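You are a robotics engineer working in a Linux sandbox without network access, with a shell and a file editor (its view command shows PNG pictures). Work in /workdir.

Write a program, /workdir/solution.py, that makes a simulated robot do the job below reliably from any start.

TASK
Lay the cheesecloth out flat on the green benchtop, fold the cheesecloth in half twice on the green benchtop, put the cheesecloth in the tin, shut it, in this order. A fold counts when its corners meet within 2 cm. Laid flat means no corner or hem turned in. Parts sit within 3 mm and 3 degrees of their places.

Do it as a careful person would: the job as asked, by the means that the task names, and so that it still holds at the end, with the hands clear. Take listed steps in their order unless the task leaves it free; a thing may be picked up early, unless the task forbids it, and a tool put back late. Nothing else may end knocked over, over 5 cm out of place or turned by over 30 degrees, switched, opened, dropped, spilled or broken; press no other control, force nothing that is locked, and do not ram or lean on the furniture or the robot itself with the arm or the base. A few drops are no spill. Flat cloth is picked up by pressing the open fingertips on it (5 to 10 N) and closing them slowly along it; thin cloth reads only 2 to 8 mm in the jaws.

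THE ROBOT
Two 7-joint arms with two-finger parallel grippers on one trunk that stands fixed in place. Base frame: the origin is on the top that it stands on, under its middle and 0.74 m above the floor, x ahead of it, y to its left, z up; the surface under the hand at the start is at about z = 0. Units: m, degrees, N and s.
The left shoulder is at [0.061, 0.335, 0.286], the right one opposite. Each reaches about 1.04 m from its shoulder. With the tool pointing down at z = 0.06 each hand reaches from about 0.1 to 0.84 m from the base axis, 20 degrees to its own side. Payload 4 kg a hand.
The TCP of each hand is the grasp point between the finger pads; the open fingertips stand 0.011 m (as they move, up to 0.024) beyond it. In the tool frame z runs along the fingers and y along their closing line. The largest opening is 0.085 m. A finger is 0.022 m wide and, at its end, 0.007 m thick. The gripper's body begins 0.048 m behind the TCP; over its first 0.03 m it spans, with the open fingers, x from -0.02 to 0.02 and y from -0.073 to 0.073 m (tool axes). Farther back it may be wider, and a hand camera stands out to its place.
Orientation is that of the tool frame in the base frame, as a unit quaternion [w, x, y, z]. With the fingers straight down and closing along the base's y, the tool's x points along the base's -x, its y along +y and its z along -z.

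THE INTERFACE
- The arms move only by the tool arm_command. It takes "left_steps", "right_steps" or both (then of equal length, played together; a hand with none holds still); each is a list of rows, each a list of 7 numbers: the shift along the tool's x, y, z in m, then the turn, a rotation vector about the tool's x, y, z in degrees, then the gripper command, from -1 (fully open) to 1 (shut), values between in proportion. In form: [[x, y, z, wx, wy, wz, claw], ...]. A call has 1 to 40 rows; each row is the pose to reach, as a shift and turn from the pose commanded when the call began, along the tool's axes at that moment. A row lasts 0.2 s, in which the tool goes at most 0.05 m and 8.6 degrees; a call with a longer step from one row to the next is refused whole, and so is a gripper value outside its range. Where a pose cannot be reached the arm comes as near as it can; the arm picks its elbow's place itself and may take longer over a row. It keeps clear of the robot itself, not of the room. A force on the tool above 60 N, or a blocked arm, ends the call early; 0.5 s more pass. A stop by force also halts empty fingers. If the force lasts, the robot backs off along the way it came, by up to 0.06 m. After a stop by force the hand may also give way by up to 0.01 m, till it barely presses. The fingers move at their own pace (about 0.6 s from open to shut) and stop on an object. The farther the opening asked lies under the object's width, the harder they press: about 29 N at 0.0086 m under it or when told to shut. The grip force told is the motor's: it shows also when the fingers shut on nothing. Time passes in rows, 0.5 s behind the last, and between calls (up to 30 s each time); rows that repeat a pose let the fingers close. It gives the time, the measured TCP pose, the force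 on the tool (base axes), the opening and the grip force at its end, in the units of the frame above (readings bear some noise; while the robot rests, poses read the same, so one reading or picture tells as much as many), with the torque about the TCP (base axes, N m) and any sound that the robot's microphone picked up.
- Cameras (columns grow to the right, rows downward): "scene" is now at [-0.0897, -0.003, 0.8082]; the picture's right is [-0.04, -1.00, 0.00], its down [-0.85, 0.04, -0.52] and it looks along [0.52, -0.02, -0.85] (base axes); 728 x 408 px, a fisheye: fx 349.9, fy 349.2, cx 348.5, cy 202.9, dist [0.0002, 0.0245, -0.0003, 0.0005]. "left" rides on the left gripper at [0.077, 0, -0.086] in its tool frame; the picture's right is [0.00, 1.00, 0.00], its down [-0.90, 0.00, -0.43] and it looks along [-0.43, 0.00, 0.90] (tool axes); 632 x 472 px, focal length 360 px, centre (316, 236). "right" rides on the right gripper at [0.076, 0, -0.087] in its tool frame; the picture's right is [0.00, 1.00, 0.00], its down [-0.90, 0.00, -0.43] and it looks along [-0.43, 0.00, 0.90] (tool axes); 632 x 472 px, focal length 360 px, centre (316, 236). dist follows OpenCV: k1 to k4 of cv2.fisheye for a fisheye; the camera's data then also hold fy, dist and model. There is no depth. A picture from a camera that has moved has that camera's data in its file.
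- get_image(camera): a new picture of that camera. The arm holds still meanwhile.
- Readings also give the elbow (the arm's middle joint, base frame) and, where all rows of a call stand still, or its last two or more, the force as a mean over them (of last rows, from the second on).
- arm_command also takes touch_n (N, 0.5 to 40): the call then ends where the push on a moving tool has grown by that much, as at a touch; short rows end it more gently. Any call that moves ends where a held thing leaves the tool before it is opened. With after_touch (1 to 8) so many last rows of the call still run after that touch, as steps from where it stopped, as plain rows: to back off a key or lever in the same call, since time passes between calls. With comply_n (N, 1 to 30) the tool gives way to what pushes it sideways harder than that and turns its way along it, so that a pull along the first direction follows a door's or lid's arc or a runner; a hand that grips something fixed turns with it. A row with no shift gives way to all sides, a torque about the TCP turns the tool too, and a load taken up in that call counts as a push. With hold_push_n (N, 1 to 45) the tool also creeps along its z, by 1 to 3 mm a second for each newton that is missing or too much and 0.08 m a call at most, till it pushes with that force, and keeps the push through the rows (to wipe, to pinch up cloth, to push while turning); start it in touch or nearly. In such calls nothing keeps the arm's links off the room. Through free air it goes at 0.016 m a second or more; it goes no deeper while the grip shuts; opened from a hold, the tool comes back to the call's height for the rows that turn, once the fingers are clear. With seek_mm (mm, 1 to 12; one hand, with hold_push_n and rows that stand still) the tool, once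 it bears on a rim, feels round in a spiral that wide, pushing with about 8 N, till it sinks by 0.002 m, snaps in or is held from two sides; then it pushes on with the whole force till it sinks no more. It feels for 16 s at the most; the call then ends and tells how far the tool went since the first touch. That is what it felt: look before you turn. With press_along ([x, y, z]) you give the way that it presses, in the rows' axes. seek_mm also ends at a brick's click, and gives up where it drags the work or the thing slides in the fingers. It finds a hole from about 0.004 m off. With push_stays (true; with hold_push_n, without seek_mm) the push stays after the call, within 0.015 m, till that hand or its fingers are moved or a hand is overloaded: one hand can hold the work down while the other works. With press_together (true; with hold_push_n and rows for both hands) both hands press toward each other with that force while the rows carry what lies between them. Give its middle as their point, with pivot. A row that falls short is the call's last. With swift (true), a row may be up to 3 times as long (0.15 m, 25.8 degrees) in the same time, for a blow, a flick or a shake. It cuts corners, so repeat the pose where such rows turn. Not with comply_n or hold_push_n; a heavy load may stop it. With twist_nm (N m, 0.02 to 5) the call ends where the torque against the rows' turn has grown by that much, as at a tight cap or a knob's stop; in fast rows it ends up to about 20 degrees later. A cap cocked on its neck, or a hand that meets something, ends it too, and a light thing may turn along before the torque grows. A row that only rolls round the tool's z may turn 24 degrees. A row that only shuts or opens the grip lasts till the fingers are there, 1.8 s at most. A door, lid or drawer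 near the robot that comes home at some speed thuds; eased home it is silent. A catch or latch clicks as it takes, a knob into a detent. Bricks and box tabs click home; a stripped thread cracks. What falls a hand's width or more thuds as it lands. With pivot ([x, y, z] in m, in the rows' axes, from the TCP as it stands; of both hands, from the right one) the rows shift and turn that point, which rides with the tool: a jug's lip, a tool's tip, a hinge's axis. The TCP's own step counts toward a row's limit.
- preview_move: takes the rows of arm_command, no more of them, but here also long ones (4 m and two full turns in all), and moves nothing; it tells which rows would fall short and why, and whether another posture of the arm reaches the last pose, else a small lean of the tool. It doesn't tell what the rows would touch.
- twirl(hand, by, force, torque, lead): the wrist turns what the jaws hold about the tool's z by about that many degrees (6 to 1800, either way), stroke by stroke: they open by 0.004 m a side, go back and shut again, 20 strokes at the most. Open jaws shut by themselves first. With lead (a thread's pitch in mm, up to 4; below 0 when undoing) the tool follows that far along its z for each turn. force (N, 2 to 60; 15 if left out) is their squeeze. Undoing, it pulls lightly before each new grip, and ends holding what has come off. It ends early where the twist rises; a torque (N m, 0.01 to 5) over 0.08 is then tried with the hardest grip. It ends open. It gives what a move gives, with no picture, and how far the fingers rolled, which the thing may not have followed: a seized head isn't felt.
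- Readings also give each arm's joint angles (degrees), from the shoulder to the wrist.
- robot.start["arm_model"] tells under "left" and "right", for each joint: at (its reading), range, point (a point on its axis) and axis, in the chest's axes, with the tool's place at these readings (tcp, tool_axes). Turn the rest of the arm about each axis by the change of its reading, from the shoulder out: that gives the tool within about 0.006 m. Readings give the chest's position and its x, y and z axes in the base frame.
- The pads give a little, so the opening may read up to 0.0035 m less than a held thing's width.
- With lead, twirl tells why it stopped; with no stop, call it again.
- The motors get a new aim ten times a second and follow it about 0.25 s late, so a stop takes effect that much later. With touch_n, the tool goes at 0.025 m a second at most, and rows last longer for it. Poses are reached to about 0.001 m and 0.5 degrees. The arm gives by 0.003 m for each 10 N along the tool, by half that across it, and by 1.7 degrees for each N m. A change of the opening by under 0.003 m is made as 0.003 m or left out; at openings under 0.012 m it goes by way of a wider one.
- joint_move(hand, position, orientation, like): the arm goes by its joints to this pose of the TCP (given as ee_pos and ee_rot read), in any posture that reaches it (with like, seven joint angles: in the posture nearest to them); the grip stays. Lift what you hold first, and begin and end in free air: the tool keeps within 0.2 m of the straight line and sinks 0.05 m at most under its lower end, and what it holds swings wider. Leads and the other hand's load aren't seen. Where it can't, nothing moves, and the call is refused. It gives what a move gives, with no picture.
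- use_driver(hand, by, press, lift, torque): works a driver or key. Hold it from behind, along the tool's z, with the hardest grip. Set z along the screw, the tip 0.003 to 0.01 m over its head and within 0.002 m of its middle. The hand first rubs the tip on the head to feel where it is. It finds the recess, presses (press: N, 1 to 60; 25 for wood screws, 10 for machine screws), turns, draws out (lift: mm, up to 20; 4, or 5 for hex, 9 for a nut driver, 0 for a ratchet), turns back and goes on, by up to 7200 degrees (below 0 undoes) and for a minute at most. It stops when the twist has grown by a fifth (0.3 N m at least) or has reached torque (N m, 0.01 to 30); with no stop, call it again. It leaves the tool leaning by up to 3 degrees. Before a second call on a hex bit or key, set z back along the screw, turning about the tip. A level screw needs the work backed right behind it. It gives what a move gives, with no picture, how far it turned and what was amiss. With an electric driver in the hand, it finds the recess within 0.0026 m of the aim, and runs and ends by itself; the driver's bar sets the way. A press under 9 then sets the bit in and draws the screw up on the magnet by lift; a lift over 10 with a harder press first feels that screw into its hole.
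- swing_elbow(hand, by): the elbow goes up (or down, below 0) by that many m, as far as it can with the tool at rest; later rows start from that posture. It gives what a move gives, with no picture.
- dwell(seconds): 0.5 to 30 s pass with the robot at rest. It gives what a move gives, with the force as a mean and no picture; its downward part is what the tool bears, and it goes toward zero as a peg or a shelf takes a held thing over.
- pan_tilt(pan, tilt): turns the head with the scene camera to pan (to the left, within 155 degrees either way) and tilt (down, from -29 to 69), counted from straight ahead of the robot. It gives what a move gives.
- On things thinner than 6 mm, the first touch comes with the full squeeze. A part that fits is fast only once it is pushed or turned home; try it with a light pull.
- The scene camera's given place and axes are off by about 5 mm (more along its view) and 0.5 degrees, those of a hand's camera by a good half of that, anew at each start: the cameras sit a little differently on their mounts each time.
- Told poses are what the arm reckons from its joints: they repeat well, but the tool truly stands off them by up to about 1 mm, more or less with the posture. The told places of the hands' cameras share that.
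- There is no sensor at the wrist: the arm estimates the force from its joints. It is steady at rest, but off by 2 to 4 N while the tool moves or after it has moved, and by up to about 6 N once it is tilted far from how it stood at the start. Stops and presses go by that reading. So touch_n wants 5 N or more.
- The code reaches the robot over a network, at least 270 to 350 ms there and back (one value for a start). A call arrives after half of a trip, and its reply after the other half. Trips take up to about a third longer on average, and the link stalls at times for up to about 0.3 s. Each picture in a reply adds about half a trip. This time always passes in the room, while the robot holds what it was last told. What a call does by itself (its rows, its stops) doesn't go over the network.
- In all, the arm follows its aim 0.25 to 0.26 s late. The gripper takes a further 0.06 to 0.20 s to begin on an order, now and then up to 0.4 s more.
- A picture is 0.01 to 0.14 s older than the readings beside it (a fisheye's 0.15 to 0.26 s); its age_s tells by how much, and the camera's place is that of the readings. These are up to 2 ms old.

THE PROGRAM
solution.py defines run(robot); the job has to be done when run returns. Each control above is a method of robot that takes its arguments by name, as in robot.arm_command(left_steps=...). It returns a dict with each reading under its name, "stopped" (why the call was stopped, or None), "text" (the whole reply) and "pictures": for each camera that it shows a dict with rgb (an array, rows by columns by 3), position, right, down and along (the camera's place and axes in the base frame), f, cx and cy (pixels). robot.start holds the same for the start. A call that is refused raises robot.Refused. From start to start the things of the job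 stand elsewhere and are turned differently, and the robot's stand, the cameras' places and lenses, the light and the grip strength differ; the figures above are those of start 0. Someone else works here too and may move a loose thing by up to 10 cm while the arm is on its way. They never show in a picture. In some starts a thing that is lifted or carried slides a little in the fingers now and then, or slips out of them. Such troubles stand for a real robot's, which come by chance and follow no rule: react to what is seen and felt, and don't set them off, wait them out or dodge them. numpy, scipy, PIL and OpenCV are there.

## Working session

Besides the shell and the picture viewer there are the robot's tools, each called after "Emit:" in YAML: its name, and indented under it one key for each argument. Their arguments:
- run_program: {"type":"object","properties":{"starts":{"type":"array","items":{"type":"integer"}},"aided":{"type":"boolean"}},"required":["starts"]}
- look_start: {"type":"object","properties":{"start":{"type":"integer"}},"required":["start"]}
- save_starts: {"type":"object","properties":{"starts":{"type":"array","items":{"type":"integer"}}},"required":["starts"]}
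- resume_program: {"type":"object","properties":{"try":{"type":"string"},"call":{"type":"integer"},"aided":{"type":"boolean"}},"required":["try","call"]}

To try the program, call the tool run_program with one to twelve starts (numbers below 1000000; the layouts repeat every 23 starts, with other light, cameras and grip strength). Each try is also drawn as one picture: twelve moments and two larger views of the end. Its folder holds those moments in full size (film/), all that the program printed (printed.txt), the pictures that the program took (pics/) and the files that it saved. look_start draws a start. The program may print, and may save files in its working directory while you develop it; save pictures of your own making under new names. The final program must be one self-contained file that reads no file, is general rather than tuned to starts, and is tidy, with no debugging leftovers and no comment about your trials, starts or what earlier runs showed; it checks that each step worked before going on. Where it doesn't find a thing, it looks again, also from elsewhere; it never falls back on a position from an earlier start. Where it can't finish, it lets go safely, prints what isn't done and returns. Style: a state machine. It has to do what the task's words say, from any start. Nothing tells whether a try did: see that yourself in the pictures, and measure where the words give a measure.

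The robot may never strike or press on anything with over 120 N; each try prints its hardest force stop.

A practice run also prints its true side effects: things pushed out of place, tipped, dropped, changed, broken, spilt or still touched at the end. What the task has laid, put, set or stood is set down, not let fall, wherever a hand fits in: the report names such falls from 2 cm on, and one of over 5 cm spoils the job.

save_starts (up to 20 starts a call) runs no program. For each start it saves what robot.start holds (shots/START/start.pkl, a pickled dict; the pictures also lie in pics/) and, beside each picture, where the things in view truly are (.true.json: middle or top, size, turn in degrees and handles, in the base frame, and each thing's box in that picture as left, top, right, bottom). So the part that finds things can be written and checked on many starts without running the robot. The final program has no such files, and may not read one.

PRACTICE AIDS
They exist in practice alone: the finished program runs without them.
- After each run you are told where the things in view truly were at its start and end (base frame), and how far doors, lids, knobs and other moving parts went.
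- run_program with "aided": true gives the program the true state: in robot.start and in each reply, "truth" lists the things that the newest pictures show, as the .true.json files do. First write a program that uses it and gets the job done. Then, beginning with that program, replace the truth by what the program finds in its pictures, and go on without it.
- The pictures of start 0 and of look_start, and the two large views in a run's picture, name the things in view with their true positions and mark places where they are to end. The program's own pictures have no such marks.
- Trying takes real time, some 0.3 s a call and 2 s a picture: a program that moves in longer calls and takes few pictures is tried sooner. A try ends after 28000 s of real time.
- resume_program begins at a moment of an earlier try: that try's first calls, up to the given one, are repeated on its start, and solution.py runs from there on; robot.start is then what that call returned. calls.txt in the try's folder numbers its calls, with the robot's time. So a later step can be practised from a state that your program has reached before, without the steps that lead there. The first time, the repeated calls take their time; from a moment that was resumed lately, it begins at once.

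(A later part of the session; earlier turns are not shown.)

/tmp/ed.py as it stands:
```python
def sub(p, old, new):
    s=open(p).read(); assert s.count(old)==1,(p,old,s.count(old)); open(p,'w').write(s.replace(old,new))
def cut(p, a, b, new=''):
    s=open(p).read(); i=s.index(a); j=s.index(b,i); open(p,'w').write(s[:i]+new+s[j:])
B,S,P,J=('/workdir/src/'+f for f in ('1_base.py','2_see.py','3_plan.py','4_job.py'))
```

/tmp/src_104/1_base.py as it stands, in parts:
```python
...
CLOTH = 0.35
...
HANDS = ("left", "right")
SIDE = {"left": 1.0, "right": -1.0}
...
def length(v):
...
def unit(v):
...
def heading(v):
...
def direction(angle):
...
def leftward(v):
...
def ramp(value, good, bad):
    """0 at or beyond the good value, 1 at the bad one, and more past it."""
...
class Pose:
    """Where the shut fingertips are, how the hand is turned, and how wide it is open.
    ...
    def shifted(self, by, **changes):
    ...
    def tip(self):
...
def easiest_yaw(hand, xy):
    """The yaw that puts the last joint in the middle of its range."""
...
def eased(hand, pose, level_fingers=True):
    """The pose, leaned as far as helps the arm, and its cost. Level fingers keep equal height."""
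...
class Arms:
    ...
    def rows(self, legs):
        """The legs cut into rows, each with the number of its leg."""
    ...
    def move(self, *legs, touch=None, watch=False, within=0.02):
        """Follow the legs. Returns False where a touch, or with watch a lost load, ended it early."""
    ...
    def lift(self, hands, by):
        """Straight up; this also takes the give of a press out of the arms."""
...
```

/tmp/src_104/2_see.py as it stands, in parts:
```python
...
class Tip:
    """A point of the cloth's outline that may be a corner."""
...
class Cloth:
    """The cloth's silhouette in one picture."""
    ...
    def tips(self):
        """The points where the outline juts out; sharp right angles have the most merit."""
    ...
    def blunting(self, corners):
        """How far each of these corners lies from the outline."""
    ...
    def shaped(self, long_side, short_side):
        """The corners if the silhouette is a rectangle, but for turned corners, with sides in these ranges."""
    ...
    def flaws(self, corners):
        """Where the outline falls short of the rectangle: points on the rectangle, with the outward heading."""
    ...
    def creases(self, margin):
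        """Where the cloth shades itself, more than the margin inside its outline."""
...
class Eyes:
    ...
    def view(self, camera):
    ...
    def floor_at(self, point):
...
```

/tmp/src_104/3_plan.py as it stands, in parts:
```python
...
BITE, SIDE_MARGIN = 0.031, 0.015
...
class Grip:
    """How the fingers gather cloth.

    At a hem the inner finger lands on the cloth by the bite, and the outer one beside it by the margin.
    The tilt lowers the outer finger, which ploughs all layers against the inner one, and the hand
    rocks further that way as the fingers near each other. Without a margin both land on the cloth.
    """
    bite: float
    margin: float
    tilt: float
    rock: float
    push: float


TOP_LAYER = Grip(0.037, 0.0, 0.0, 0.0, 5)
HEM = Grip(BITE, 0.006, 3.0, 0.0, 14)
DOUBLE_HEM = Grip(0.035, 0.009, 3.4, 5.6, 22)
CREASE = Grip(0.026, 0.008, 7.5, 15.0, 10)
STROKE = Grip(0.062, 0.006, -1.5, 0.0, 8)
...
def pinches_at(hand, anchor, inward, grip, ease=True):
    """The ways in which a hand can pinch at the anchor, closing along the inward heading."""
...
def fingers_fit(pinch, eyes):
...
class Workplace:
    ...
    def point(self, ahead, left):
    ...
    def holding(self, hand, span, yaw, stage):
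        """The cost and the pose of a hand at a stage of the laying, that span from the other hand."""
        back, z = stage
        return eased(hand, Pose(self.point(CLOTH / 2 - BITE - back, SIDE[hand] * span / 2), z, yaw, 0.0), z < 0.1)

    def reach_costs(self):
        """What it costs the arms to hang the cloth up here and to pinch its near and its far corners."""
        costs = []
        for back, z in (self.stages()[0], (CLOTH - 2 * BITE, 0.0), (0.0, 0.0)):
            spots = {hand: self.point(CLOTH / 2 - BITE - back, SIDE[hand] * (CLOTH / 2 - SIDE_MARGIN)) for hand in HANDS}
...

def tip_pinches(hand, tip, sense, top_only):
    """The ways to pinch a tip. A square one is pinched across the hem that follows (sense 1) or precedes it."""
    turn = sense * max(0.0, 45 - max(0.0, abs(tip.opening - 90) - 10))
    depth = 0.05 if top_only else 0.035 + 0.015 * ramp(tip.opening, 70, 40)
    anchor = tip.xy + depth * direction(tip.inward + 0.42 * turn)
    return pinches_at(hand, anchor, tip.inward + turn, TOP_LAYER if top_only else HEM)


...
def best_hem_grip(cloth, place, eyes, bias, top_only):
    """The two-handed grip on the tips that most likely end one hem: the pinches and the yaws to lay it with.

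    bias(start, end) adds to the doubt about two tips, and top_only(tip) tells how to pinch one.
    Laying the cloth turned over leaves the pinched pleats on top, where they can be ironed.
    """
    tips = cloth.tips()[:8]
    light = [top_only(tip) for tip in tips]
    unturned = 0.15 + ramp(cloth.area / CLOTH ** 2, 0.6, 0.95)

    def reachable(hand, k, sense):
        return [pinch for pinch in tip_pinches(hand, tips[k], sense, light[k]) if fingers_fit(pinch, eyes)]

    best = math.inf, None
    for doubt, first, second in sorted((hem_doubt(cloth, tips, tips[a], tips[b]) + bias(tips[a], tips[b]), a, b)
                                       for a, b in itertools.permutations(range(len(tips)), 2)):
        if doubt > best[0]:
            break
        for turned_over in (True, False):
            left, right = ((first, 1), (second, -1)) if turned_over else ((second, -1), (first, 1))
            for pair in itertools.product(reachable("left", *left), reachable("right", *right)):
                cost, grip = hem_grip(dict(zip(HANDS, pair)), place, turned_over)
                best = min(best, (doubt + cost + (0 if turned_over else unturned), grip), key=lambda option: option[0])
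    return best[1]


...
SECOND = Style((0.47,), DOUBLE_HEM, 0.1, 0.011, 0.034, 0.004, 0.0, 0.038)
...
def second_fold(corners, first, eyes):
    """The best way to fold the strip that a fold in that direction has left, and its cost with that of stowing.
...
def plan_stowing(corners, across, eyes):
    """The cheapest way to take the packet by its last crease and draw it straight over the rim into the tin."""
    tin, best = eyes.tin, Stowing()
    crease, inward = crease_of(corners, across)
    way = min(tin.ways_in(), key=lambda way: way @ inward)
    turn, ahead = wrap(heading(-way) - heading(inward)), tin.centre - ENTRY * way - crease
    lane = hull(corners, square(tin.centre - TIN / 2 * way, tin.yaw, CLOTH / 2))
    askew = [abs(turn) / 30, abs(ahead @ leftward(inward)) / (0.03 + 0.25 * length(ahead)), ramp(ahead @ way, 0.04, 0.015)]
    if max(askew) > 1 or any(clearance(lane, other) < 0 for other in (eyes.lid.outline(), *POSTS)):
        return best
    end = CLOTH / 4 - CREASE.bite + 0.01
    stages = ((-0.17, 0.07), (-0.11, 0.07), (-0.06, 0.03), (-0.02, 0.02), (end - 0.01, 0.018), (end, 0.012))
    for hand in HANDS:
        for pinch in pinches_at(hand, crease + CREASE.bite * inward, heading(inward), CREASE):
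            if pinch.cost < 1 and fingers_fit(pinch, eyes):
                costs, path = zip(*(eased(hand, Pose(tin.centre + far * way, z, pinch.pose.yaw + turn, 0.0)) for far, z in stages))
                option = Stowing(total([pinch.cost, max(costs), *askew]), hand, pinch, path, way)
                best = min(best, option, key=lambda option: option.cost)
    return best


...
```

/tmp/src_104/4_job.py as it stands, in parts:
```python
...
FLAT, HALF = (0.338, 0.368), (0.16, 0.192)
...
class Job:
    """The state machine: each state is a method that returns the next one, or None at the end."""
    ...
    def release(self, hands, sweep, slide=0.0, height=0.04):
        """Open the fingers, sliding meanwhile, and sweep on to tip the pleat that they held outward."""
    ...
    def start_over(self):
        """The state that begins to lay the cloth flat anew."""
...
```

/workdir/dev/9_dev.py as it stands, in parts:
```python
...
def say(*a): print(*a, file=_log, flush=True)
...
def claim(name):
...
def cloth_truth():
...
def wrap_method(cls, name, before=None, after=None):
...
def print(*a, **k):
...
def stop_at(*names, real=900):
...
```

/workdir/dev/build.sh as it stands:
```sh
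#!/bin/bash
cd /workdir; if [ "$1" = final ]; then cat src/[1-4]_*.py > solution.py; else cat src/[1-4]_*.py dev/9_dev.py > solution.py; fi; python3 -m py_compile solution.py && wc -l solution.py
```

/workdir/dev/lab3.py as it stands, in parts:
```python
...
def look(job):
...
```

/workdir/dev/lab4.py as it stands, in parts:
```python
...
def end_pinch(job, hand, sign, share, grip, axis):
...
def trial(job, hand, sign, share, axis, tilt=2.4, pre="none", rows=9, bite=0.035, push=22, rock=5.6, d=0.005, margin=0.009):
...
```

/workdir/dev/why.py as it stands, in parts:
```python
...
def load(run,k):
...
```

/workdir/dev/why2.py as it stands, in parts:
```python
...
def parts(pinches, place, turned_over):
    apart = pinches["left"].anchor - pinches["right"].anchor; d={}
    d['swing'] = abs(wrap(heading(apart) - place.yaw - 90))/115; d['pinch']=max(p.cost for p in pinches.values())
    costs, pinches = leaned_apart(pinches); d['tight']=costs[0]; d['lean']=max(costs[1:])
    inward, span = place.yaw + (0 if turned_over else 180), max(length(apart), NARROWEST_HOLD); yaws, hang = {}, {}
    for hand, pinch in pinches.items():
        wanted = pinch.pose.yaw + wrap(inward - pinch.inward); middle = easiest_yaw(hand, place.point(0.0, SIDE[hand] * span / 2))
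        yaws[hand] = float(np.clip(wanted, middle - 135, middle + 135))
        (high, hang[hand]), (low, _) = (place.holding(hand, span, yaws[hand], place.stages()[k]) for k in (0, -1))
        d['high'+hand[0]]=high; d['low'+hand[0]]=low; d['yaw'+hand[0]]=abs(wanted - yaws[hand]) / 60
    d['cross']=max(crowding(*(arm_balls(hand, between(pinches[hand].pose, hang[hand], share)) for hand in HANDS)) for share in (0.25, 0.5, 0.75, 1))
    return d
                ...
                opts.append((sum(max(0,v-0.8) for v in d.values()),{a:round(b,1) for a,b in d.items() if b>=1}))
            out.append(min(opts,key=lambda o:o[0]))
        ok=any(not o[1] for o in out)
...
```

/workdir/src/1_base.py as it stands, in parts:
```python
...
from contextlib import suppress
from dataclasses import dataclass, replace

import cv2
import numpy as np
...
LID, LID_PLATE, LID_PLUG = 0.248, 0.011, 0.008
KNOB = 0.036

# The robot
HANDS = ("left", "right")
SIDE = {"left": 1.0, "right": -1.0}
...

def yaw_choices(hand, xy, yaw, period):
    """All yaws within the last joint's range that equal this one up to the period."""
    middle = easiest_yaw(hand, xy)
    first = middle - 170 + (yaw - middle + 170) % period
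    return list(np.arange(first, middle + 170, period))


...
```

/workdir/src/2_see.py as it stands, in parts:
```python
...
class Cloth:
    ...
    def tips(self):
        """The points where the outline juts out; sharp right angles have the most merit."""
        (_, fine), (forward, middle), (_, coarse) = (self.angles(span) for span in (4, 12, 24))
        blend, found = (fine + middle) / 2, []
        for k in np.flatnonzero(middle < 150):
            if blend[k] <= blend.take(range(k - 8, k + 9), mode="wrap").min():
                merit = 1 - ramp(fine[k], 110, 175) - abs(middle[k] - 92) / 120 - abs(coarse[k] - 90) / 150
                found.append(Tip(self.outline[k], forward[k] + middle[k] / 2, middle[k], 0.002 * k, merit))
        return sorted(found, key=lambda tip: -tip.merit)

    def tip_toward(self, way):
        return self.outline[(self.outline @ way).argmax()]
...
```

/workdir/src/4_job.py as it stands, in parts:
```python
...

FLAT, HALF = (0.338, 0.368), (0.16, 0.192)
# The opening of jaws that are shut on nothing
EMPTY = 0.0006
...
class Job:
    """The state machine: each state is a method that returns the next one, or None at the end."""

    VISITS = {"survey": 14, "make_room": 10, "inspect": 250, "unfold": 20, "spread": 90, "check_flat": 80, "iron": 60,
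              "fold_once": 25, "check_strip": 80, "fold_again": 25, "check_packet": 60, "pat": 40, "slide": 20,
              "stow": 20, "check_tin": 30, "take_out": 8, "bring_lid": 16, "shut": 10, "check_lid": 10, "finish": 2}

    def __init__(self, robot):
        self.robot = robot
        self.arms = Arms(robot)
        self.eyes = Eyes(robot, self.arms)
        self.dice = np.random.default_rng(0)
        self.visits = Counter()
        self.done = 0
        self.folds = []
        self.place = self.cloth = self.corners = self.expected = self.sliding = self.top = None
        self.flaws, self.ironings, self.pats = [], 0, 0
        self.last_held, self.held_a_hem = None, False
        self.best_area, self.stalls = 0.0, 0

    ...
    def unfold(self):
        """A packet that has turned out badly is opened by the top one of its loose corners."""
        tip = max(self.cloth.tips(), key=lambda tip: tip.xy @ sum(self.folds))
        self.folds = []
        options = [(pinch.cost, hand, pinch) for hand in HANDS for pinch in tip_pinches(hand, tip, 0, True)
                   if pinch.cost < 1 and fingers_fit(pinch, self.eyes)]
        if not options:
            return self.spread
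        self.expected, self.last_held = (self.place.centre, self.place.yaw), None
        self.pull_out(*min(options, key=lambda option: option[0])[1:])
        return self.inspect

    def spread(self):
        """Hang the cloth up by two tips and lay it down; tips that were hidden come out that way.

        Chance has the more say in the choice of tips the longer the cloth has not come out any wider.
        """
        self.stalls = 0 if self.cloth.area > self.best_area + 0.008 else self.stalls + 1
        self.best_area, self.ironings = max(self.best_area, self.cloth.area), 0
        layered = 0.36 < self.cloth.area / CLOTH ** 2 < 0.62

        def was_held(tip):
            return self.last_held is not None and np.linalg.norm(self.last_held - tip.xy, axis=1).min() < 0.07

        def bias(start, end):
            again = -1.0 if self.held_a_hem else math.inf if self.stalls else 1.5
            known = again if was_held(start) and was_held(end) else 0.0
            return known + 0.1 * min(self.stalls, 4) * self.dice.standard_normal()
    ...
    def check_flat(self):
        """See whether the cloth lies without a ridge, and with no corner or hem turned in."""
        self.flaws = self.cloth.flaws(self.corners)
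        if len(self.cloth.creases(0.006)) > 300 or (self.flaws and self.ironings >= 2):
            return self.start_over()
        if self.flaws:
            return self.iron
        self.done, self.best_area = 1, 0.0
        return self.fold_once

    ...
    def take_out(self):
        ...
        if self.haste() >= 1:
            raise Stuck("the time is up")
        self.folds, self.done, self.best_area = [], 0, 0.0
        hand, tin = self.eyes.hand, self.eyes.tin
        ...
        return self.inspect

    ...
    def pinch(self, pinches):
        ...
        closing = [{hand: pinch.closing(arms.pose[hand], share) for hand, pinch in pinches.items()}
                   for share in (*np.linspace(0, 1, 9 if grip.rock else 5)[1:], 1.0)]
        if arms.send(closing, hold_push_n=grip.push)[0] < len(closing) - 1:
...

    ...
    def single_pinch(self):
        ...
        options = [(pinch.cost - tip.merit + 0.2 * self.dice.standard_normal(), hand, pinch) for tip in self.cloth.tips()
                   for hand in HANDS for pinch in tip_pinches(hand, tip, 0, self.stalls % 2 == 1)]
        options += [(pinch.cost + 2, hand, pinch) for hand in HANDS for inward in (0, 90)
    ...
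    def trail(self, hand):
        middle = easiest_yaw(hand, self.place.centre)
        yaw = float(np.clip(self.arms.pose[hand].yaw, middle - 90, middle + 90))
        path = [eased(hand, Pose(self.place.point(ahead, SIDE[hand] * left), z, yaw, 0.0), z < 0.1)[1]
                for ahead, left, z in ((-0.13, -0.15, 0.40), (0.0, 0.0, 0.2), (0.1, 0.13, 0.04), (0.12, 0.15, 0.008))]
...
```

```bash
cd /workdir; cat > /tmp/e1.py <<'EOF'
exec(open('/tmp/ed.py').read())
sub(B,'KNOB = 0.036\n','KNOB = 0.036\n# The lengths that a side of the cloth may have: whole, and folded in half\nFLAT, HALF = (0.338, 0.368), (0.16, 0.192)\n')
sub(J,'FLAT, HALF = (0.338, 0.368), (0.16, 0.192)\n','')
# grips
sub(P,'''    rocks further that way as the fingers near each other. Without a margin both land on the cloth.
''','''    rocks further that way as the fingers near each other, in so many rows. The push keeps the lower
    layers from sliding away under the inner finger. Without a margin both fingers land on the cloth.
''')
sub(P,'    push: float\n\n\nTOP','    push: float\n    rows: int = 4\n\n\nTOP')
sub(P,'DOUBLE_HEM = Grip(0.035, 0.009, 3.4, 5.6, 22)','DOUBLE_HEM = Grip(0.035, 0.009, 3.4, 5.6, 22, 8)')
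sub(P,'CREASE = Grip(0.026, 0.008, 7.5, 15.0, 10)','CREASE = Grip(0.048, 0.008, 3.3, 7.0, 27, 8)')
sub(J,'np.linspace(0, 1, 9 if grip.rock else 5)[1:]','np.linspace(0, 1, grip.rows + 1)[1:]')
sub(P,'(end - 0.01, 0.018), (end, 0.012))','(end - 0.01, 0.019), (end, 0.014))')
# the wrist may turn while the cloth hangs
sub(P,'''        """The cost and the pose of a hand at a stage of the laying, that span from the other hand."""
        back, z = stage
        return eased(hand, Pose(self.point(CLOTH / 2 - BITE - back, SIDE[hand] * span / 2), z, yaw, 0.0), z < 0.1)
''','''        """The cost and the pose of a hand at a stage of the laying, that span from the other hand.

        Where the last joint cannot give that yaw, the hand comes as near to it as it can.
        """
        back, z = stage
        xy = self.point(CLOTH / 2 - BITE - back, SIDE[hand] * span / 2)
        return eased(hand, Pose(xy, z, nearest_yaw(hand, xy, yaw, 140), 0.0), z < 0.1)
''')
sub(B,'''def yaw_choices(''','''def nearest_yaw(hand, xy, yaw, play):
    """The yaw nearest to this one that turns the last joint no farther than the play from its middle."""
    middle = easiest_yaw(hand, xy)
    return float(np.clip(yaw, middle - play, middle + play))


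def yaw_choices(''')
sub(P,'''        middle = easiest_yaw(hand, place.point(0.0, SIDE[hand] * span / 2))
        yaws[hand] = float(np.clip(wanted, middle - 135, middle + 135))
''','''        yaws[hand] = nearest_yaw(hand, place.point(0.0, SIDE[hand] * span / 2), wanted, 135)
''')
sub(J,'''        middle = easiest_yaw(hand, self.place.centre)
        yaw = float(np.clip(self.arms.pose[hand].yaw, middle - 90, middle + 90))
''','''        yaw = nearest_yaw(hand, self.place.centre, self.arms.pose[hand].yaw, 90)
''')
# deeper pinches where the fingers do not fit beside the tip
sub(P,'''def tip_pinches(hand, tip, sense, top_only):
    """The ways to pinch a tip. A square one is pinched across the hem that follows (sense 1) or precedes it."""
    turn = sense * max(0.0, 45 - max(0.0, abs(tip.opening - 90) - 10))
    depth = 0.05 if top_only else 0.035 + 0.015 * ramp(tip.opening, 70, 40)
    anchor = tip.xy + depth * direction(tip.inward + 0.42 * turn)
    return pinches_at(hand, anchor, tip.inward + turn, TOP_LAYER if top_only else HEM)
''','''def tip_pinches(hand, tip, sense, top_only, eyes):
    """The ways to pinch a tip. A square one is pinched across the hem that follows (sense 1) or precedes it.

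    Where the fingers have no room beside the tip, they go onto the cloth, as far in as it takes.
    """
    turn = sense * max(0.0, 45 - max(0.0, abs(tip.opening - 90) - 10))
    ways = [] if top_only else [(HEM, 0.035 + 0.015 * ramp(tip.opening, 70, 40), 0.42)]
    for grip, depth, slant in ways + [(TOP_LAYER, 0.05, 0.42), (TOP_LAYER, 0.055, 0.0), (TOP_LAYER, 0.08, 0.0)]:
        pinches = pinches_at(hand, tip.xy + depth * direction(tip.inward + slant * turn), tip.inward + turn, grip)
        pinches = [pinch for pinch in pinches if fingers_fit(pinch, eyes)]
        if pinches:
            return pinches
    return []
''')
sub(P,'''    def reachable(hand, k, sense):
        return [pinch for pinch in tip_pinches(hand, tips[k], sense, light[k]) if fingers_fit(pinch, eyes)]

''','''    @cache
    def reachable(hand, k, sense):
        return tip_pinches(hand, tips[k], sense, light[k], eyes)

''')
sub(B,'from dataclasses import dataclass, replace\n','from dataclasses import dataclass, replace\nfrom functools import lru_cache\n')
sub(P,'    @cache\n','    @lru_cache(maxsize=None)\n')
sub(P,'''                best = min(best, (doubt + cost + (0 if turned_over else unturned), grip), key=lambda option: option[0])
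''','''                cost += sum(8 * (length(pinch.anchor - tips[k].xy) - 0.035)
                            for pinch, (k, _) in zip(pair, (left, right)) if not light[k])
                best = min(best, (doubt + cost + (0 if turned_over else unturned), grip), key=lambda option: option[0])
''')
sub(J,'''for pinch in tip_pinches(hand, tip, 0, True)
                   if pinch.cost < 1 and fingers_fit(pinch, self.eyes)]''','''for pinch in tip_pinches(hand, tip, 0, True, self.eyes)
                   if pinch.cost < 1]''')
sub(J,'tip_pinches(hand, tip, 0, self.stalls % 2 == 1)]','tip_pinches(hand, tip, 0, self.stalls % 2 == 1, self.eyes)]')
# tips of a cloth that is flat but for turned corners
sub(S,'''        """The points where the outline juts out; sharp right angles have the most merit."""
''','''        """The points where the outline juts out; sharp right angles have the most merit.

        The tips of a cloth that is spread out are its four corners, turned in or not.
        """
        corners = self.shaped(FLAT, FLAT)
        if corners is not None:
            return [Tip(corner + max(0.0, blunt - 0.015) * unit(self.centre - corner), heading(self.centre - corner), 90.0,
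                        0.002 * np.linalg.norm(self.outline - corner, axis=1).argmin(), 0.9)
                    for corner, blunt in zip(corners, self.blunting(corners))]
''')
# stalls
sub(J,'''        Chance has the more say in the choice of tips the longer the cloth has not come out any wider.
        """
        self.stalls = 0 if self.cloth.area > self.best_area + 0.008 else self.stalls + 1
        self.best_area, self.ironings = max(self.best_area, self.cloth.area), 0
''','''        Chance has the more say in the choice of tips the longer the cloth has kept coming out the same.
        """
        self.stalls = self.stalls + 1 if any(abs(self.cloth.area - area) < 0.008 for area in self.areas[-2:]) else 0
        self.areas.append(self.cloth.area)
        self.ironings = 0
''')
sub(J,'self.best_area, self.stalls = 0.0, 0','self.areas, self.stalls = [], 0')
sub(J,'self.folds, self.done, self.best_area = [], 0, 0.0','self.folds, self.done, self.areas = [], 0, []')
sub(J,'''        self.flaws = self.cloth.flaws(self.corners)
        if len(self.cloth.creases(0.006)) > 300 or (self.flaws and self.ironings >= 2):
            return self.start_over()
        if self.flaws:
            return self.iron
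        self.done, self.best_area = 1, 0.0
''','''        before, self.flaws = self.shortfall, self.cloth.flaws(self.corners)
        self.shortfall = sum(self.cloth.blunting([edge for edge, _ in self.flaws]))
        in_vain = self.ironings >= (3 if self.shortfall < before - 0.004 else 1)
        if len(self.cloth.creases(0.006)) > 300 or (self.flaws and in_vain):
            return self.start_over()
        if self.flaws:
            return self.iron
        self.done, self.areas = 1, []
''')
sub(J,'self.flaws, self.ironings, self.pats = [], 0, 0','self.flaws, self.shortfall, self.ironings, self.pats = [], 0.0, 0, 0')
EOF
python3 /tmp/e1.py; sed -i 's/tip_pinches(\(.left.\),tips\[l\[0\]\],l\[1\],False)/tip_pinches(\1,tips[l[0]],l[1],False,e)/; s/tip_pinches(\(.right.\),tips\[r\[0\]\],r\[1\],False)/tip_pinches(\1,tips[r[0]],r[1],False,e)/' dev/why2.py dev/why.py
sed -i 's/out.append(min(opts,key=lambda o:o\[0\]))/out.append(min(opts,key=lambda o:o[0],default=(9,{"nofit":1})))/' dev/why2.py
(python3 dev/why2.py 104_start375 104_start386 > /tmp/w1 &  python3 dev/why2.py 104_start373 104_start390 104_start388 > /tmp/w2; wait); cat /tmp/w1 /tmp/w2 | grep -v OK; cat /tmp/w1 /tmp/w2 | grep -c OK
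```

```text
375 2 0.26 doubt 0.65 false {cross: 1.1} over
375 6 0.46 doubt 1.66 false {cross: 1.5} unt
375 19 0.32 doubt 0.93 false {cross: 1.2} over
375 22 0.27 doubt 0.58 false {cross: 1.6} over
386 6 0.26 doubt 0.53 false {cross: 1.8} unt
386 7 0.22 doubt 0.72 false {cross: 1.1} unt
386 8 0.22 doubt 1.47 false {cross: 1.2} over
386 10 0.25 doubt 1.74 false {cross: 1.4} unt
386 11 0.25 doubt 1.37 false {cross: 1.4} unt
386 17 0.49 doubt 0.74 false {yawl: (1.6)} unt
386 19 0.49 doubt 0.71 false {cross: 1.9} over
386 20 0.49 doubt 0.60 false {cross: 1.8} over
373 1 0.27 doubt 0.60 true {cross: 1.6} unt
373 8 0.33 doubt 1.11 false {highl: 1.1} over
373 18 0.97 doubt 0.20 false {pinch: 1.3, lean: 1.3} over
373 21 0.97 doubt 0.20 false {pinch: 1.2, lean: 1.2} over
373 23 0.47 doubt 0.87 false {tight: 3.1, highl: 1.1, cross: 1.9} over
390 6 0.32 doubt 0.80 false {highl: 1.2, yawl: (1.6), cross: 1.0} over
390 7 0.26 doubt 0.56 false {cross: 1.5} over
390 16 0.99 doubt 0.20 true {tight: 1.2} over
390 19 0.99 doubt 0.20 true {tight: 1.6} over
390 22 0.34 doubt 0.66 false {cross: 1.4} over
390 24 0.89 doubt 0.18 false {tight: 1.4, cross: 1.2} over
388 1 0.26 doubt 0.97 true {cross: 1.5} over
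388 7 0.35 doubt 1.17 false {cross: 1.4} over
388 24 0.59 doubt 2.29 false {cross: 1.5} unt
61
```

```bash
cd /workdir; cat > dev/why3.py <<'EOF'
import sys; A=sys.argv[1:]; __name__='x'; exec(open('/workdir/dev/why.py').read())
for a in A:
    run,ks=a.split(':')
    for k in map(int,ks.split(',')):
        c,e,place,t=load('104_start'+run,k); t0=time.time(); g=best_hem_grip(c,place,e,lambda a,b:0.0,lambda t:False); q=c.shaped(FLAT,FLAT)
        if g is None: print(run,k,None); continue
        T=np.array(t['own_corners'])[:,:2]; p=g[0]; ap=p['left'].anchor-p['right'].anchor; over=(c.centre-p['left'].anchor)@leftward(-ap)>0
        print(run,k,'%.2f'%t['lies_open'],'over' if over else 'unturned','swing %d'%(heading(ap)-place.yaw-90),[(np.round(x.anchor,2).tolist(),int(1000*np.linalg.norm(T-x.anchor,axis=1).min()),'T' if x.grip is TOP_LAYER else '') for x in p.values()],q is not None and np.round(1000*c.blunting(q)).tolist(),'%.1fs'%(time.time()-t0))
EOF
python3 dev/why3.py 373:3,4,15,18,21,22 390:10,13,16,19,23,24,25 388:2,3,4,5,6,8,9,12,16,19 375:7,8,10,17
```

```text
373 3 0.75 over swing -20 [([0.39, 0.15], 52, 'T'), ([0.28, -0.15], 38, '')] False 0.1s
373 4 0.74 over swing -25 [([0.41, 0.15], 52, 'T'), ([0.28, -0.13], 37, '')] False 0.0s
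373 15 0.84 over swing 7 [([0.29, 0.08], 37, ''), ([0.33, -0.22], 24, '')] False 0.1s
373 18 0.97 over swing -85 [([0.5, 0.1], 33, ''), ([0.19, 0.08], 8, '')] [24.0, 7.0, 4.0, 6.0] 0.2s
373 21 0.97 over swing -85 [([0.48, 0.11], 33, ''), ([0.17, 0.09], 10, '')] [22.0, 8.0, 3.0, 3.0] 0.2s
373 22 0.84 unturned swing -6 [([0.55, 0.1], 52, 'T'), ([0.52, -0.17], 48, '')] False 0.3s
390 10 0.94 over swing -82 [([0.56, 0.08], 36, ''), ([0.25, 0.04], 35, '')] False 0.1s
390 13 0.97 over swing -91 [([0.49, 0.02], 33, ''), ([0.17, 0.02], 29, '')] [27.0, 1.0, 4.0, 0.0] 0.2s
390 16 0.99 over swing 0 [([0.28, 0.13], 31, ''), ([0.28, -0.19], 29, '')] [4.0, 2.0, 16.0, 3.0] 0.2s
390 19 0.99 over swing 0 [([0.25, 0.1], 20, ''), ([0.25, -0.22], 33, '')] [1.0, 3.0, 1.0, 10.0] 0.2s
390 23 0.80 over swing -266 [([0.28, -0.2], 37, ''), ([0.54, -0.19], 24, '')] False 0.1s
390 24 0.89 unturned swing 0 [([0.54, 0.09], 33, ''), ([0.54, -0.23], 12, '')] False 0.2s
390 25 0.93 over swing -16 [([0.38, 0.15], 49, 'T'), ([0.3, -0.12], 33, '')] False 0.0s
388 2 0.82 over swing -84 [([0.6, 0.08], 35, ''), ([0.32, 0.05], 34, '')] False 0.1s
388 3 0.82 over swing -89 [([0.58, 0.06], 13, ''), ([0.26, 0.06], 24, '')] False 0.1s
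388 4 0.85 over swing -87 [([0.6, 0.09], 33, ''), ([0.31, 0.08], 35, '')] False 0.1s
388 5 0.83 over swing -86 [([0.58, 0.07], 12, ''), ([0.26, 0.05], 30, '')] False 0.1s
388 6 0.85 over swing 2 [([0.31, 0.09], 35, ''), ([0.33, -0.23], 35, '')] False 0.2s
388 8 0.90 over swing -75 [([0.59, 0.09], 34, ''), ([0.29, 0.02], 15, '')] False 0.1s
388 9 0.86 over swing -5 [([0.33, 0.15], 32, ''), ([0.3, -0.16], 19, '')] False 0.1s
388 12 0.98 over swing 4 [([0.24, 0.1], 14, ''), ([0.26, -0.22], 28, '')] [21.0, 3.0, 1.0, 4.0] 0.1s
388 16 0.98 over swing -6 [([0.3, 0.15], 29, ''), ([0.27, -0.18], 33, '')] [4.0, 0.0, 10.0, 4.0] 0.2s
388 19 0.98 over swing 1 [([0.2, 0.15], 20, ''), ([0.21, -0.17], 32, '')] [19.0, 2.0, 8.0, 5.0] 0.2s
375 7 0.51 over swing 33 [([0.35, -0.01], 36, ''), ([0.51, -0.26], 40, '')] False 0.0s
375 8 0.97 over swing 81 [([0.18, -0.13], 35, ''), ([0.5, -0.18], 32, '')] False 0.1s
375 10 0.79 over swing -67 [([0.52, 0.1], 36, ''), ([0.23, -0.02], 34, '')] False 0.1s
375 17 0.75 over swing 87 [([0.23, -0.14], 35, ''), ([0.5, -0.15], 28, '')] False 0.1s
```

```bash
cd /workdir; cat > dev/variant.py <<'EOF'
exec(open("/workdir/dev/lab4.py").read(), globals())
stop_at(real=1900)
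_k = [claim("batchA")]
def choice():
    k = _k[0]; _k[0] += 1; return (5, 8)[k % 2], (22, 29)[k // 2 % 2]
_fold_again = Job.fold_again
def fold_again(job):
    fold = second_fold(job.corners, job.folds[0], job.eyes)[1]
    if fold.cost < math.inf:
        for share in (0.47, 0.2, 0.75):
            rows, push = choice(); grip = replace(DOUBLE_HEM, push=push)
            hand = min(HANDS, key=lambda h: end_pinch(job, h, -1, share, grip, fold.across)[0].cost)
            job.arms.lift([hand], 0.0)
            r = trial(job, hand, -1, share, fold.across, tilt=3.4, rows=rows + 1, push=push)
            if r is None: continue
            job.arms.move({hand: job.arms.pose[hand].shifted(-0.008 * r[1], z=0.007)}); job.release([hand], -0.014 * r[1]); look(job)
    SECOND.grip.rows, SECOND.grip.push = choice(); say("  VARY", SECOND.grip)
    return _fold_again(job)
fold_again.__name__ = "fold_again"; Job.fold_again = fold_again
_judge = Job.judge_corner
def judge_corner(job, limit):
    return "meets" if job.eyes.floor_at(job.corners.mean(axis=0)) == 0 else "apart"
Job.judge_corner = judge_corner
_shaped = Cloth.shaped
def shaped(cloth, a, b):
    r = _shaped(cloth, a, b)
    if r is None and a == HALF: r = _shaped(cloth, (0.145, 0.205), (0.145, 0.205))
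    return r
Cloth.shaped = shaped
wrap_method(Job, "pinch", after=lambda job, r, p, *a: [(job.eyes.view(h), say("  PINCHED", json.dumps(cloth_truth()))) for h, x in p.items() if x.grip is CREASE])
EOF
dev/build.sh; cp dev/variant.py dev/variant_B.py; rm -rf /tmp/claim_batchA*
```

```text
2222 solution.py
```

Emit:
run_program:
  starts: [391,392,393,394,395,396,398,399,401,409,411,413]
  aided: true

```text
start 391: the program ran to its end; ended at 786 s after 298 calls; force stops 0; side effects: none; picture: runs/117_start391/film.png
truly, at the start (base frame, m): cheesecloth middle [0.363, -0.005, 0.021], its own corners [[0.33, -0.099, 0.001], [0.294, 0.02, 0.001], [0.263, 0.051, 0.03], [0.48, -0.039, 0.001]], 25% lying open; green benchtop top [0.28, -0.05, 0.0], turned -90.0 degrees; cloth tin top [0.351, 0.32, 0.004], turned 64.0 degrees; tin middle [0.351, 0.32, 0.023], turned 64.0 degrees; blue tin lid middle [0.354, -0.369, 0.022], turned -25.0 degrees
truly, at the end (base frame, m): cheesecloth middle [0.347, 0.306, 0.009], its own corners [[0.232, 0.269, 0.02], [0.237, 0.267, 0.011], [0.235, 0.256, 0.005], [0.241, 0.281, 0.022]], 26% lying open; green benchtop top [0.28, -0.05, 0.0], turned -90.0 degrees; cloth tin top [0.351, 0.32, 0.004], turned 64.0 degrees; tin middle [0.351, 0.32, 0.023], turned 64.0 degrees; blue tin lid middle [0.362, -0.472, 0.022], turned -2.0 degrees

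start 392: the program ran to its end; ended at 724 s after 273 calls; force stops 0; side effects: none; picture: runs/117_start392/film.png
truly, at the start (base frame, m): cheesecloth middle [0.416, -0.023, 0.02], its own corners [[0.339, -0.086, 0.001], [0.355, 0.043, 0.001], [0.379, 0.076, 0.038], [0.511, -0.107, 0.001]], 27% lying open; green benchtop top [0.28, -0.05, 0.0], turned -90.0 degrees; cloth tin top [0.3, 0.342, 0.004], turned -75.0 degrees; tin middle [0.3, 0.342, 0.023], turned -75.0 degrees; blue tin lid middle [0.43, -0.336, 0.022], turned 11.0 degrees
truly, at the end (base frame, m): cheesecloth middle [0.415, -0.057, 0.003], its own corners [[0.596, 0.091, 0.015], [0.282, 0.104, 0.024], [0.234, -0.231, 0.001], [0.581, -0.219, 0.012]], 89% lying open; green benchtop top [0.28, -0.05, 0.0], turned -90.0 degrees; cloth tin top [0.3, 0.342, 0.004], turned -75.0 degrees; tin middle [0.3, 0.342, 0.023], turned -75.0 degrees; blue tin lid middle [0.432, -0.448, 0.022], turned 0.0 degrees

start 393: the program ran to its end; ended at 750 s after 282 calls; force stops 0; side effects: none; picture: runs/117_start393/film.png
truly, at the start (base frame, m): cheesecloth middle [0.336, 0.224, 0.02], its own corners [[0.254, 0.161, 0.001], [0.264, 0.288, 0.001], [0.283, 0.318, 0.037], [0.417, 0.129, 0.001]], 28% lying open; green benchtop top [0.18, 0.25, 0.0], turned -90.0 degrees; cloth tin top [0.262, 0.541, 0.004], turned -98.0 degrees; tin middle [0.262, 0.541, 0.023], turned -98.0 degrees; blue tin lid middle [0.224, -0.03, 0.022], turned 95.0 degrees
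truly, at the end (base frame, m): cheesecloth middle [0.428, 0.053, 0.007], its own corners [[0.45, 0.193, 0.001], [0.469, 0.196, 0.001], [0.241, -0.017, 0.001], [0.502, -0.113, 0.011]], 49% lying open; green benchtop top [0.18, 0.25, 0.0], turned -90.0 degrees; cloth tin top [0.262, 0.541, 0.004], turned -98.0 degrees; tin middle [0.262, 0.541, 0.023], turned -98.0 degrees; blue tin lid middle [-0.029, 0.678, 0.022], turned 90.0 degrees

start 394: the program ran to its end; ended at 854 s after 316 calls; force stops 0; side effects: none; picture: runs/117_start394/film.png
truly, at the start (base frame, m): cheesecloth middle [0.419, 0.119, 0.02], its own corners [[0.321, 0.127, 0.001], [0.421, 0.192, 0.001], [0.472, 0.219, 0.04], [0.395, -0.003, 0.001]], 26% lying open; green benchtop top [0.304, 0.191, 0.0], turned -135.0 degrees; cloth tin top [0.625, 0.396, 0.004], turned -166.0 degrees; tin middle [0.625, 0.396, 0.023], turned -166.0 degrees; blue tin lid middle [0.193, -0.098, 0.022], turned 140.0 degrees
truly, at the end (base frame, m): cheesecloth middle [0.44, 0.016, 0.011], its own corners [[0.369, -0.165, 0.009], [0.478, -0.023, 0.001], [0.616, 0.027, 0.005], [0.574, 0.004, 0.013]], 34% lying open; green benchtop top [0.304, 0.191, 0.0], turned -135.0 degrees; cloth tin top [0.625, 0.396, 0.004], turned -166.0 degrees; tin middle [0.625, 0.396, 0.023], turned -166.0 degrees; blue tin lid middle [0.527, 0.706, 0.022], turned 134.0 degrees

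start 395: the program ran to its end; ended at 808 s after 307 calls; force stops 0; side effects: none; picture: runs/117_start395/film.png
truly, at the start (base frame, m): cheesecloth middle [0.474, -0.049, 0.021], its own corners [[0.415, -0.137, 0.001], [0.412, -0.01, 0.001], [0.412, 0.079, 0.007], [0.553, -0.136, 0.002]], 29% lying open; green benchtop top [0.28, -0.05, 0.0], turned -90.0 degrees; cloth tin top [0.433, 0.358, 0.004], turned 179.0 degrees; tin middle [0.433, 0.358, 0.023], turned 179.0 degrees; blue tin lid middle [0.324, -0.34, 0.022], turned 112.0 degrees
truly, at the end (base frame, m): cheesecloth middle [0.398, -0.072, 0.006], its own corners [[0.5, 0.139, 0.001], [0.268, -0.033, 0.001], [0.263, -0.222, 0.012], [0.285, -0.127, 0.017]], 49% lying open; green benchtop top [0.28, -0.05, 0.0], turned -90.0 degrees; cloth tin top [0.433, 0.358, 0.004], turned 179.0 degrees; tin middle [0.433, 0.358, 0.023], turned 179.0 degrees; blue tin lid middle [0.327, -0.405, 0.022], turned 90.0 degrees

start 396: the program ran to its end; ended at 766 s after 288 calls; force stops 0; side effects: strain cloth is still touched; picture: runs/117_start396/film.png
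truly, at the start (base frame, m): cheesecloth middle [0.413, 0.042, 0.019], its own corners [[0.349, -0.036, 0.001], [0.357, 0.082, 0.001], [0.363, 0.103, 0.026], [0.517, -0.047, 0.001]], 27% lying open; green benchtop top [0.23, 0.0, 0.0], turned -90.0 degrees; cloth tin top [0.345, 0.309, 0.004], turned 10.0 degrees; tin middle [0.345, 0.309, 0.023], turned 10.0 degrees; blue tin lid middle [0.323, -0.327, 0.022], turned 78.0 degrees
truly, at the end (base frame, m): cheesecloth middle [0.097, 0.019, 0.024], its own corners [[0.036, 0.1, 0.012], [0.106, -0.015, 0.001], [0.099, 0.037, 0.001], [0.082, 0.077, 0.068]], 16% lying open; green benchtop top [0.23, 0.0, 0.0], turned -90.0 degrees; cloth tin top [0.345, 0.309, 0.004], turned 10.0 degrees; tin middle [0.345, 0.309, 0.023], turned 10.0 degrees; blue tin lid middle [0.335, -0.445, 0.022], turned 91.0 degrees

start 398: the program ran to its end; ended at 754 s after 284 calls; force stops 0; side effects: none; picture: runs/117_start398/film.png
truly, at the start (base frame, m): cheesecloth middle [0.356, -0.048, 0.021], its own corners [[0.264, -0.091, 0.001], [0.32, 0.015, 0.002], [0.35, 0.002, 0.007], [0.423, -0.158, 0.003]], 27% lying open; green benchtop top [0.18, -0.05, 0.0], turned -90.0 degrees; cloth tin top [0.307, 0.31, 0.004], turned 176.0 degrees; tin middle [0.307, 0.31, 0.023], turned 176.0 degrees; blue tin lid middle [0.326, -0.388, 0.022], turned -131.0 degrees
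truly, at the end (base frame, m): cheesecloth middle [0.43, -0.022, 0.004], its own corners [[0.295, -0.14, 0.001], [0.385, 0.176, 0.009], [0.325, 0.083, 0.008], [0.43, -0.235, 0.017]], 53% lying open; green benchtop top [0.18, -0.05, 0.0], turned -90.0 degrees; cloth tin top [0.307, 0.31, 0.004], turned 176.0 degrees; tin middle [0.307, 0.31, 0.023], turned 176.0 degrees; blue tin lid middle [0.342, -0.427, 0.022], turned -90.0 degrees

start 399: the program ran to its end; ended at 769 s after 286 calls; force stops 0; side effects: none; picture: runs/117_start399/film.png
truly, at the start (base frame, m): cheesecloth middle [0.412, 0.101, 0.019], its own corners [[0.308, 0.094, 0.001], [0.407, 0.176, 0.001], [0.436, 0.22, 0.019], [0.42, -0.017, 0.001]], 28% lying open; green benchtop top [0.304, 0.191, 0.0], turned -135.0 degrees; cloth tin top [0.646, 0.325, 0.004], turned 158.0 degrees; tin middle [0.646, 0.325, 0.023], turned 158.0 degrees; blue tin lid middle [0.221, -0.107, 0.022], turned 41.0 degrees
truly, at the end (base frame, m): cheesecloth middle [0.402, 0.004, 0.006], its own corners [[0.313, 0.084, 0.019], [0.479, 0.186, 0.001], [0.44, 0.103, 0.004], [0.356, -0.188, 0.001]], 53% lying open; green benchtop top [0.304, 0.191, 0.0], turned -135.0 degrees; cloth tin top [0.646, 0.325, 0.004], turned 158.0 degrees; tin middle [0.646, 0.325, 0.023], turned 158.0 degrees; blue tin lid middle [0.387, 0.551, 0.022], turned 37.0 degrees

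start 401: the program ran to its end; ended at 778 s after 307 calls; force stops 0; side effects: none; picture: runs/117_start401/film.png
truly, at the start (base frame, m): cheesecloth middle [0.435, 0.119, 0.02], its own corners [[0.332, 0.121, 0.001], [0.426, 0.202, 0.001], [0.478, 0.223, 0.049], [0.409, 0.016, 0.015]], 26% lying open; green benchtop top [0.304, 0.191, 0.0], turned -135.0 degrees; cloth tin top [0.648, 0.409, 0.004], turned 9.0 degrees; tin middle [0.648, 0.409, 0.023], turned 9.0 degrees; blue tin lid middle [0.201, -0.156, 0.022], turned -42.0 degrees
truly, at the end (base frame, m): cheesecloth middle [0.264, 0.089, 0.004], its own corners [[0.086, 0.017, 0.001], [0.105, 0.002, 0.012], [0.321, 0.27, 0.007], [0.309, 0.274, 0.007]], 49% lying open; green benchtop top [0.304, 0.191, 0.0], turned -135.0 degrees; tin middle [0.648, 0.409, 0.023], turned 9.0 degrees; blue tin lid middle [0.259, 0.473, 0.022], turned -45.0 degrees

start 409: the program ran to its end; ended at 817 s after 323 calls; force stops 1, the hardest at 60 N; side effects: none; picture: runs/117_start409/film.png
truly, at the start (base frame, m): cheesecloth middle [0.457, -0.109, 0.021], its own corners [[0.368, -0.15, 0.001], [0.429, -0.043, 0.001], [0.462, 0.003, 0.042], [0.472, -0.229, 0.001]], 25% lying open; green benchtop top [0.28, -0.05, 0.0], turned -90.0 degrees; cloth tin top [0.367, 0.335, 0.004], turned -84.0 degrees; tin middle [0.367, 0.335, 0.023], turned -84.0 degrees; blue tin lid middle [0.354, -0.337, 0.022], turned 121.0 degrees
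truly, at the end (base frame, m): cheesecloth middle [0.449, -0.055, 0.006], its own corners [[0.523, 0.188, 0.008], [0.292, -0.076, 0.001], [0.544, -0.27, 0.019], [0.311, -0.054, 0.011]], 46% lying open; green benchtop top [0.28, -0.05, 0.0], turned -90.0 degrees; cloth tin top [0.367, 0.335, 0.004], turned -84.0 degrees; tin middle [0.367, 0.335, 0.023], turned -84.0 degrees; blue tin lid middle [0.281, -0.453, 0.022], turned 90.0 degrees

start 411: the program ran to its end; ended at 676 s after 252 calls; force stops 0; side effects: none; picture: runs/117_start411/film.png
truly, at the start (base frame, m): cheesecloth middle [0.378, -0.06, 0.019], its own corners [[0.314, -0.133, 0.001], [0.323, -0.014, 0.001], [0.33, -0.003, 0.013], [0.453, -0.163, 0.001]], 26% lying open; green benchtop top [0.28, -0.05, 0.0], turned -90.0 degrees; cloth tin top [0.365, 0.315, 0.004], turned -86.0 degrees; tin middle [0.365, 0.315, 0.023], turned -86.0 degrees; blue tin lid middle [0.378, -0.471, 0.022], turned 28.0 degrees
truly, at the end (base frame, m): cheesecloth middle [0.501, -0.096, 0.005], its own corners [[0.461, -0.325, 0.004], [0.4, -0.016, 0.002], [0.531, 0.132, 0.01], [0.47, -0.177, 0.002]], 56% lying open; green benchtop top [0.28, -0.05, 0.0], turned -90.0 degrees; cloth tin top [0.365, 0.315, 0.004], turned -86.0 degrees; tin middle [0.365, 0.315, 0.023], turned -86.0 degrees; blue tin lid middle [0.378, -0.471, 0.022], turned 28.0 degrees

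start 413: the program ran to its end; ended at 740 s after 277 calls; force stops 0; side effects: none; picture: runs/117_start413/film.png
truly, at the start (base frame, m): cheesecloth middle [0.471, -0.02, 0.021], its own corners [[0.413, -0.109, 0.001], [0.409, 0.012, 0.001], [0.423, 0.021, 0.015], [0.581, -0.076, 0.001]], 27% lying open; green benchtop top [0.28, -0.05, 0.0], turned -90.0 degrees; cloth tin top [0.399, 0.313, 0.004], turned 4.0 degrees; tin middle [0.399, 0.313, 0.023], turned 4.0 degrees; blue tin lid middle [0.333, -0.323, 0.022], turned 62.0 degrees
truly, at the end (base frame, m): cheesecloth middle [0.403, -0.064, 0.002], its own corners [[0.221, 0.108, 0.001], [0.573, 0.117, 0.001], [0.583, -0.235, 0.009], [0.237, -0.242, 0.011]], 98% lying open; green benchtop top [0.28, -0.05, 0.0], turned -90.0 degrees; cloth tin top [0.399, 0.313, 0.004], turned 4.0 degrees; tin middle [0.399, 0.313, 0.023], turned 4.0 degrees; blue tin lid middle [0.344, -0.441, 0.022], turned 90.0 degrees
```

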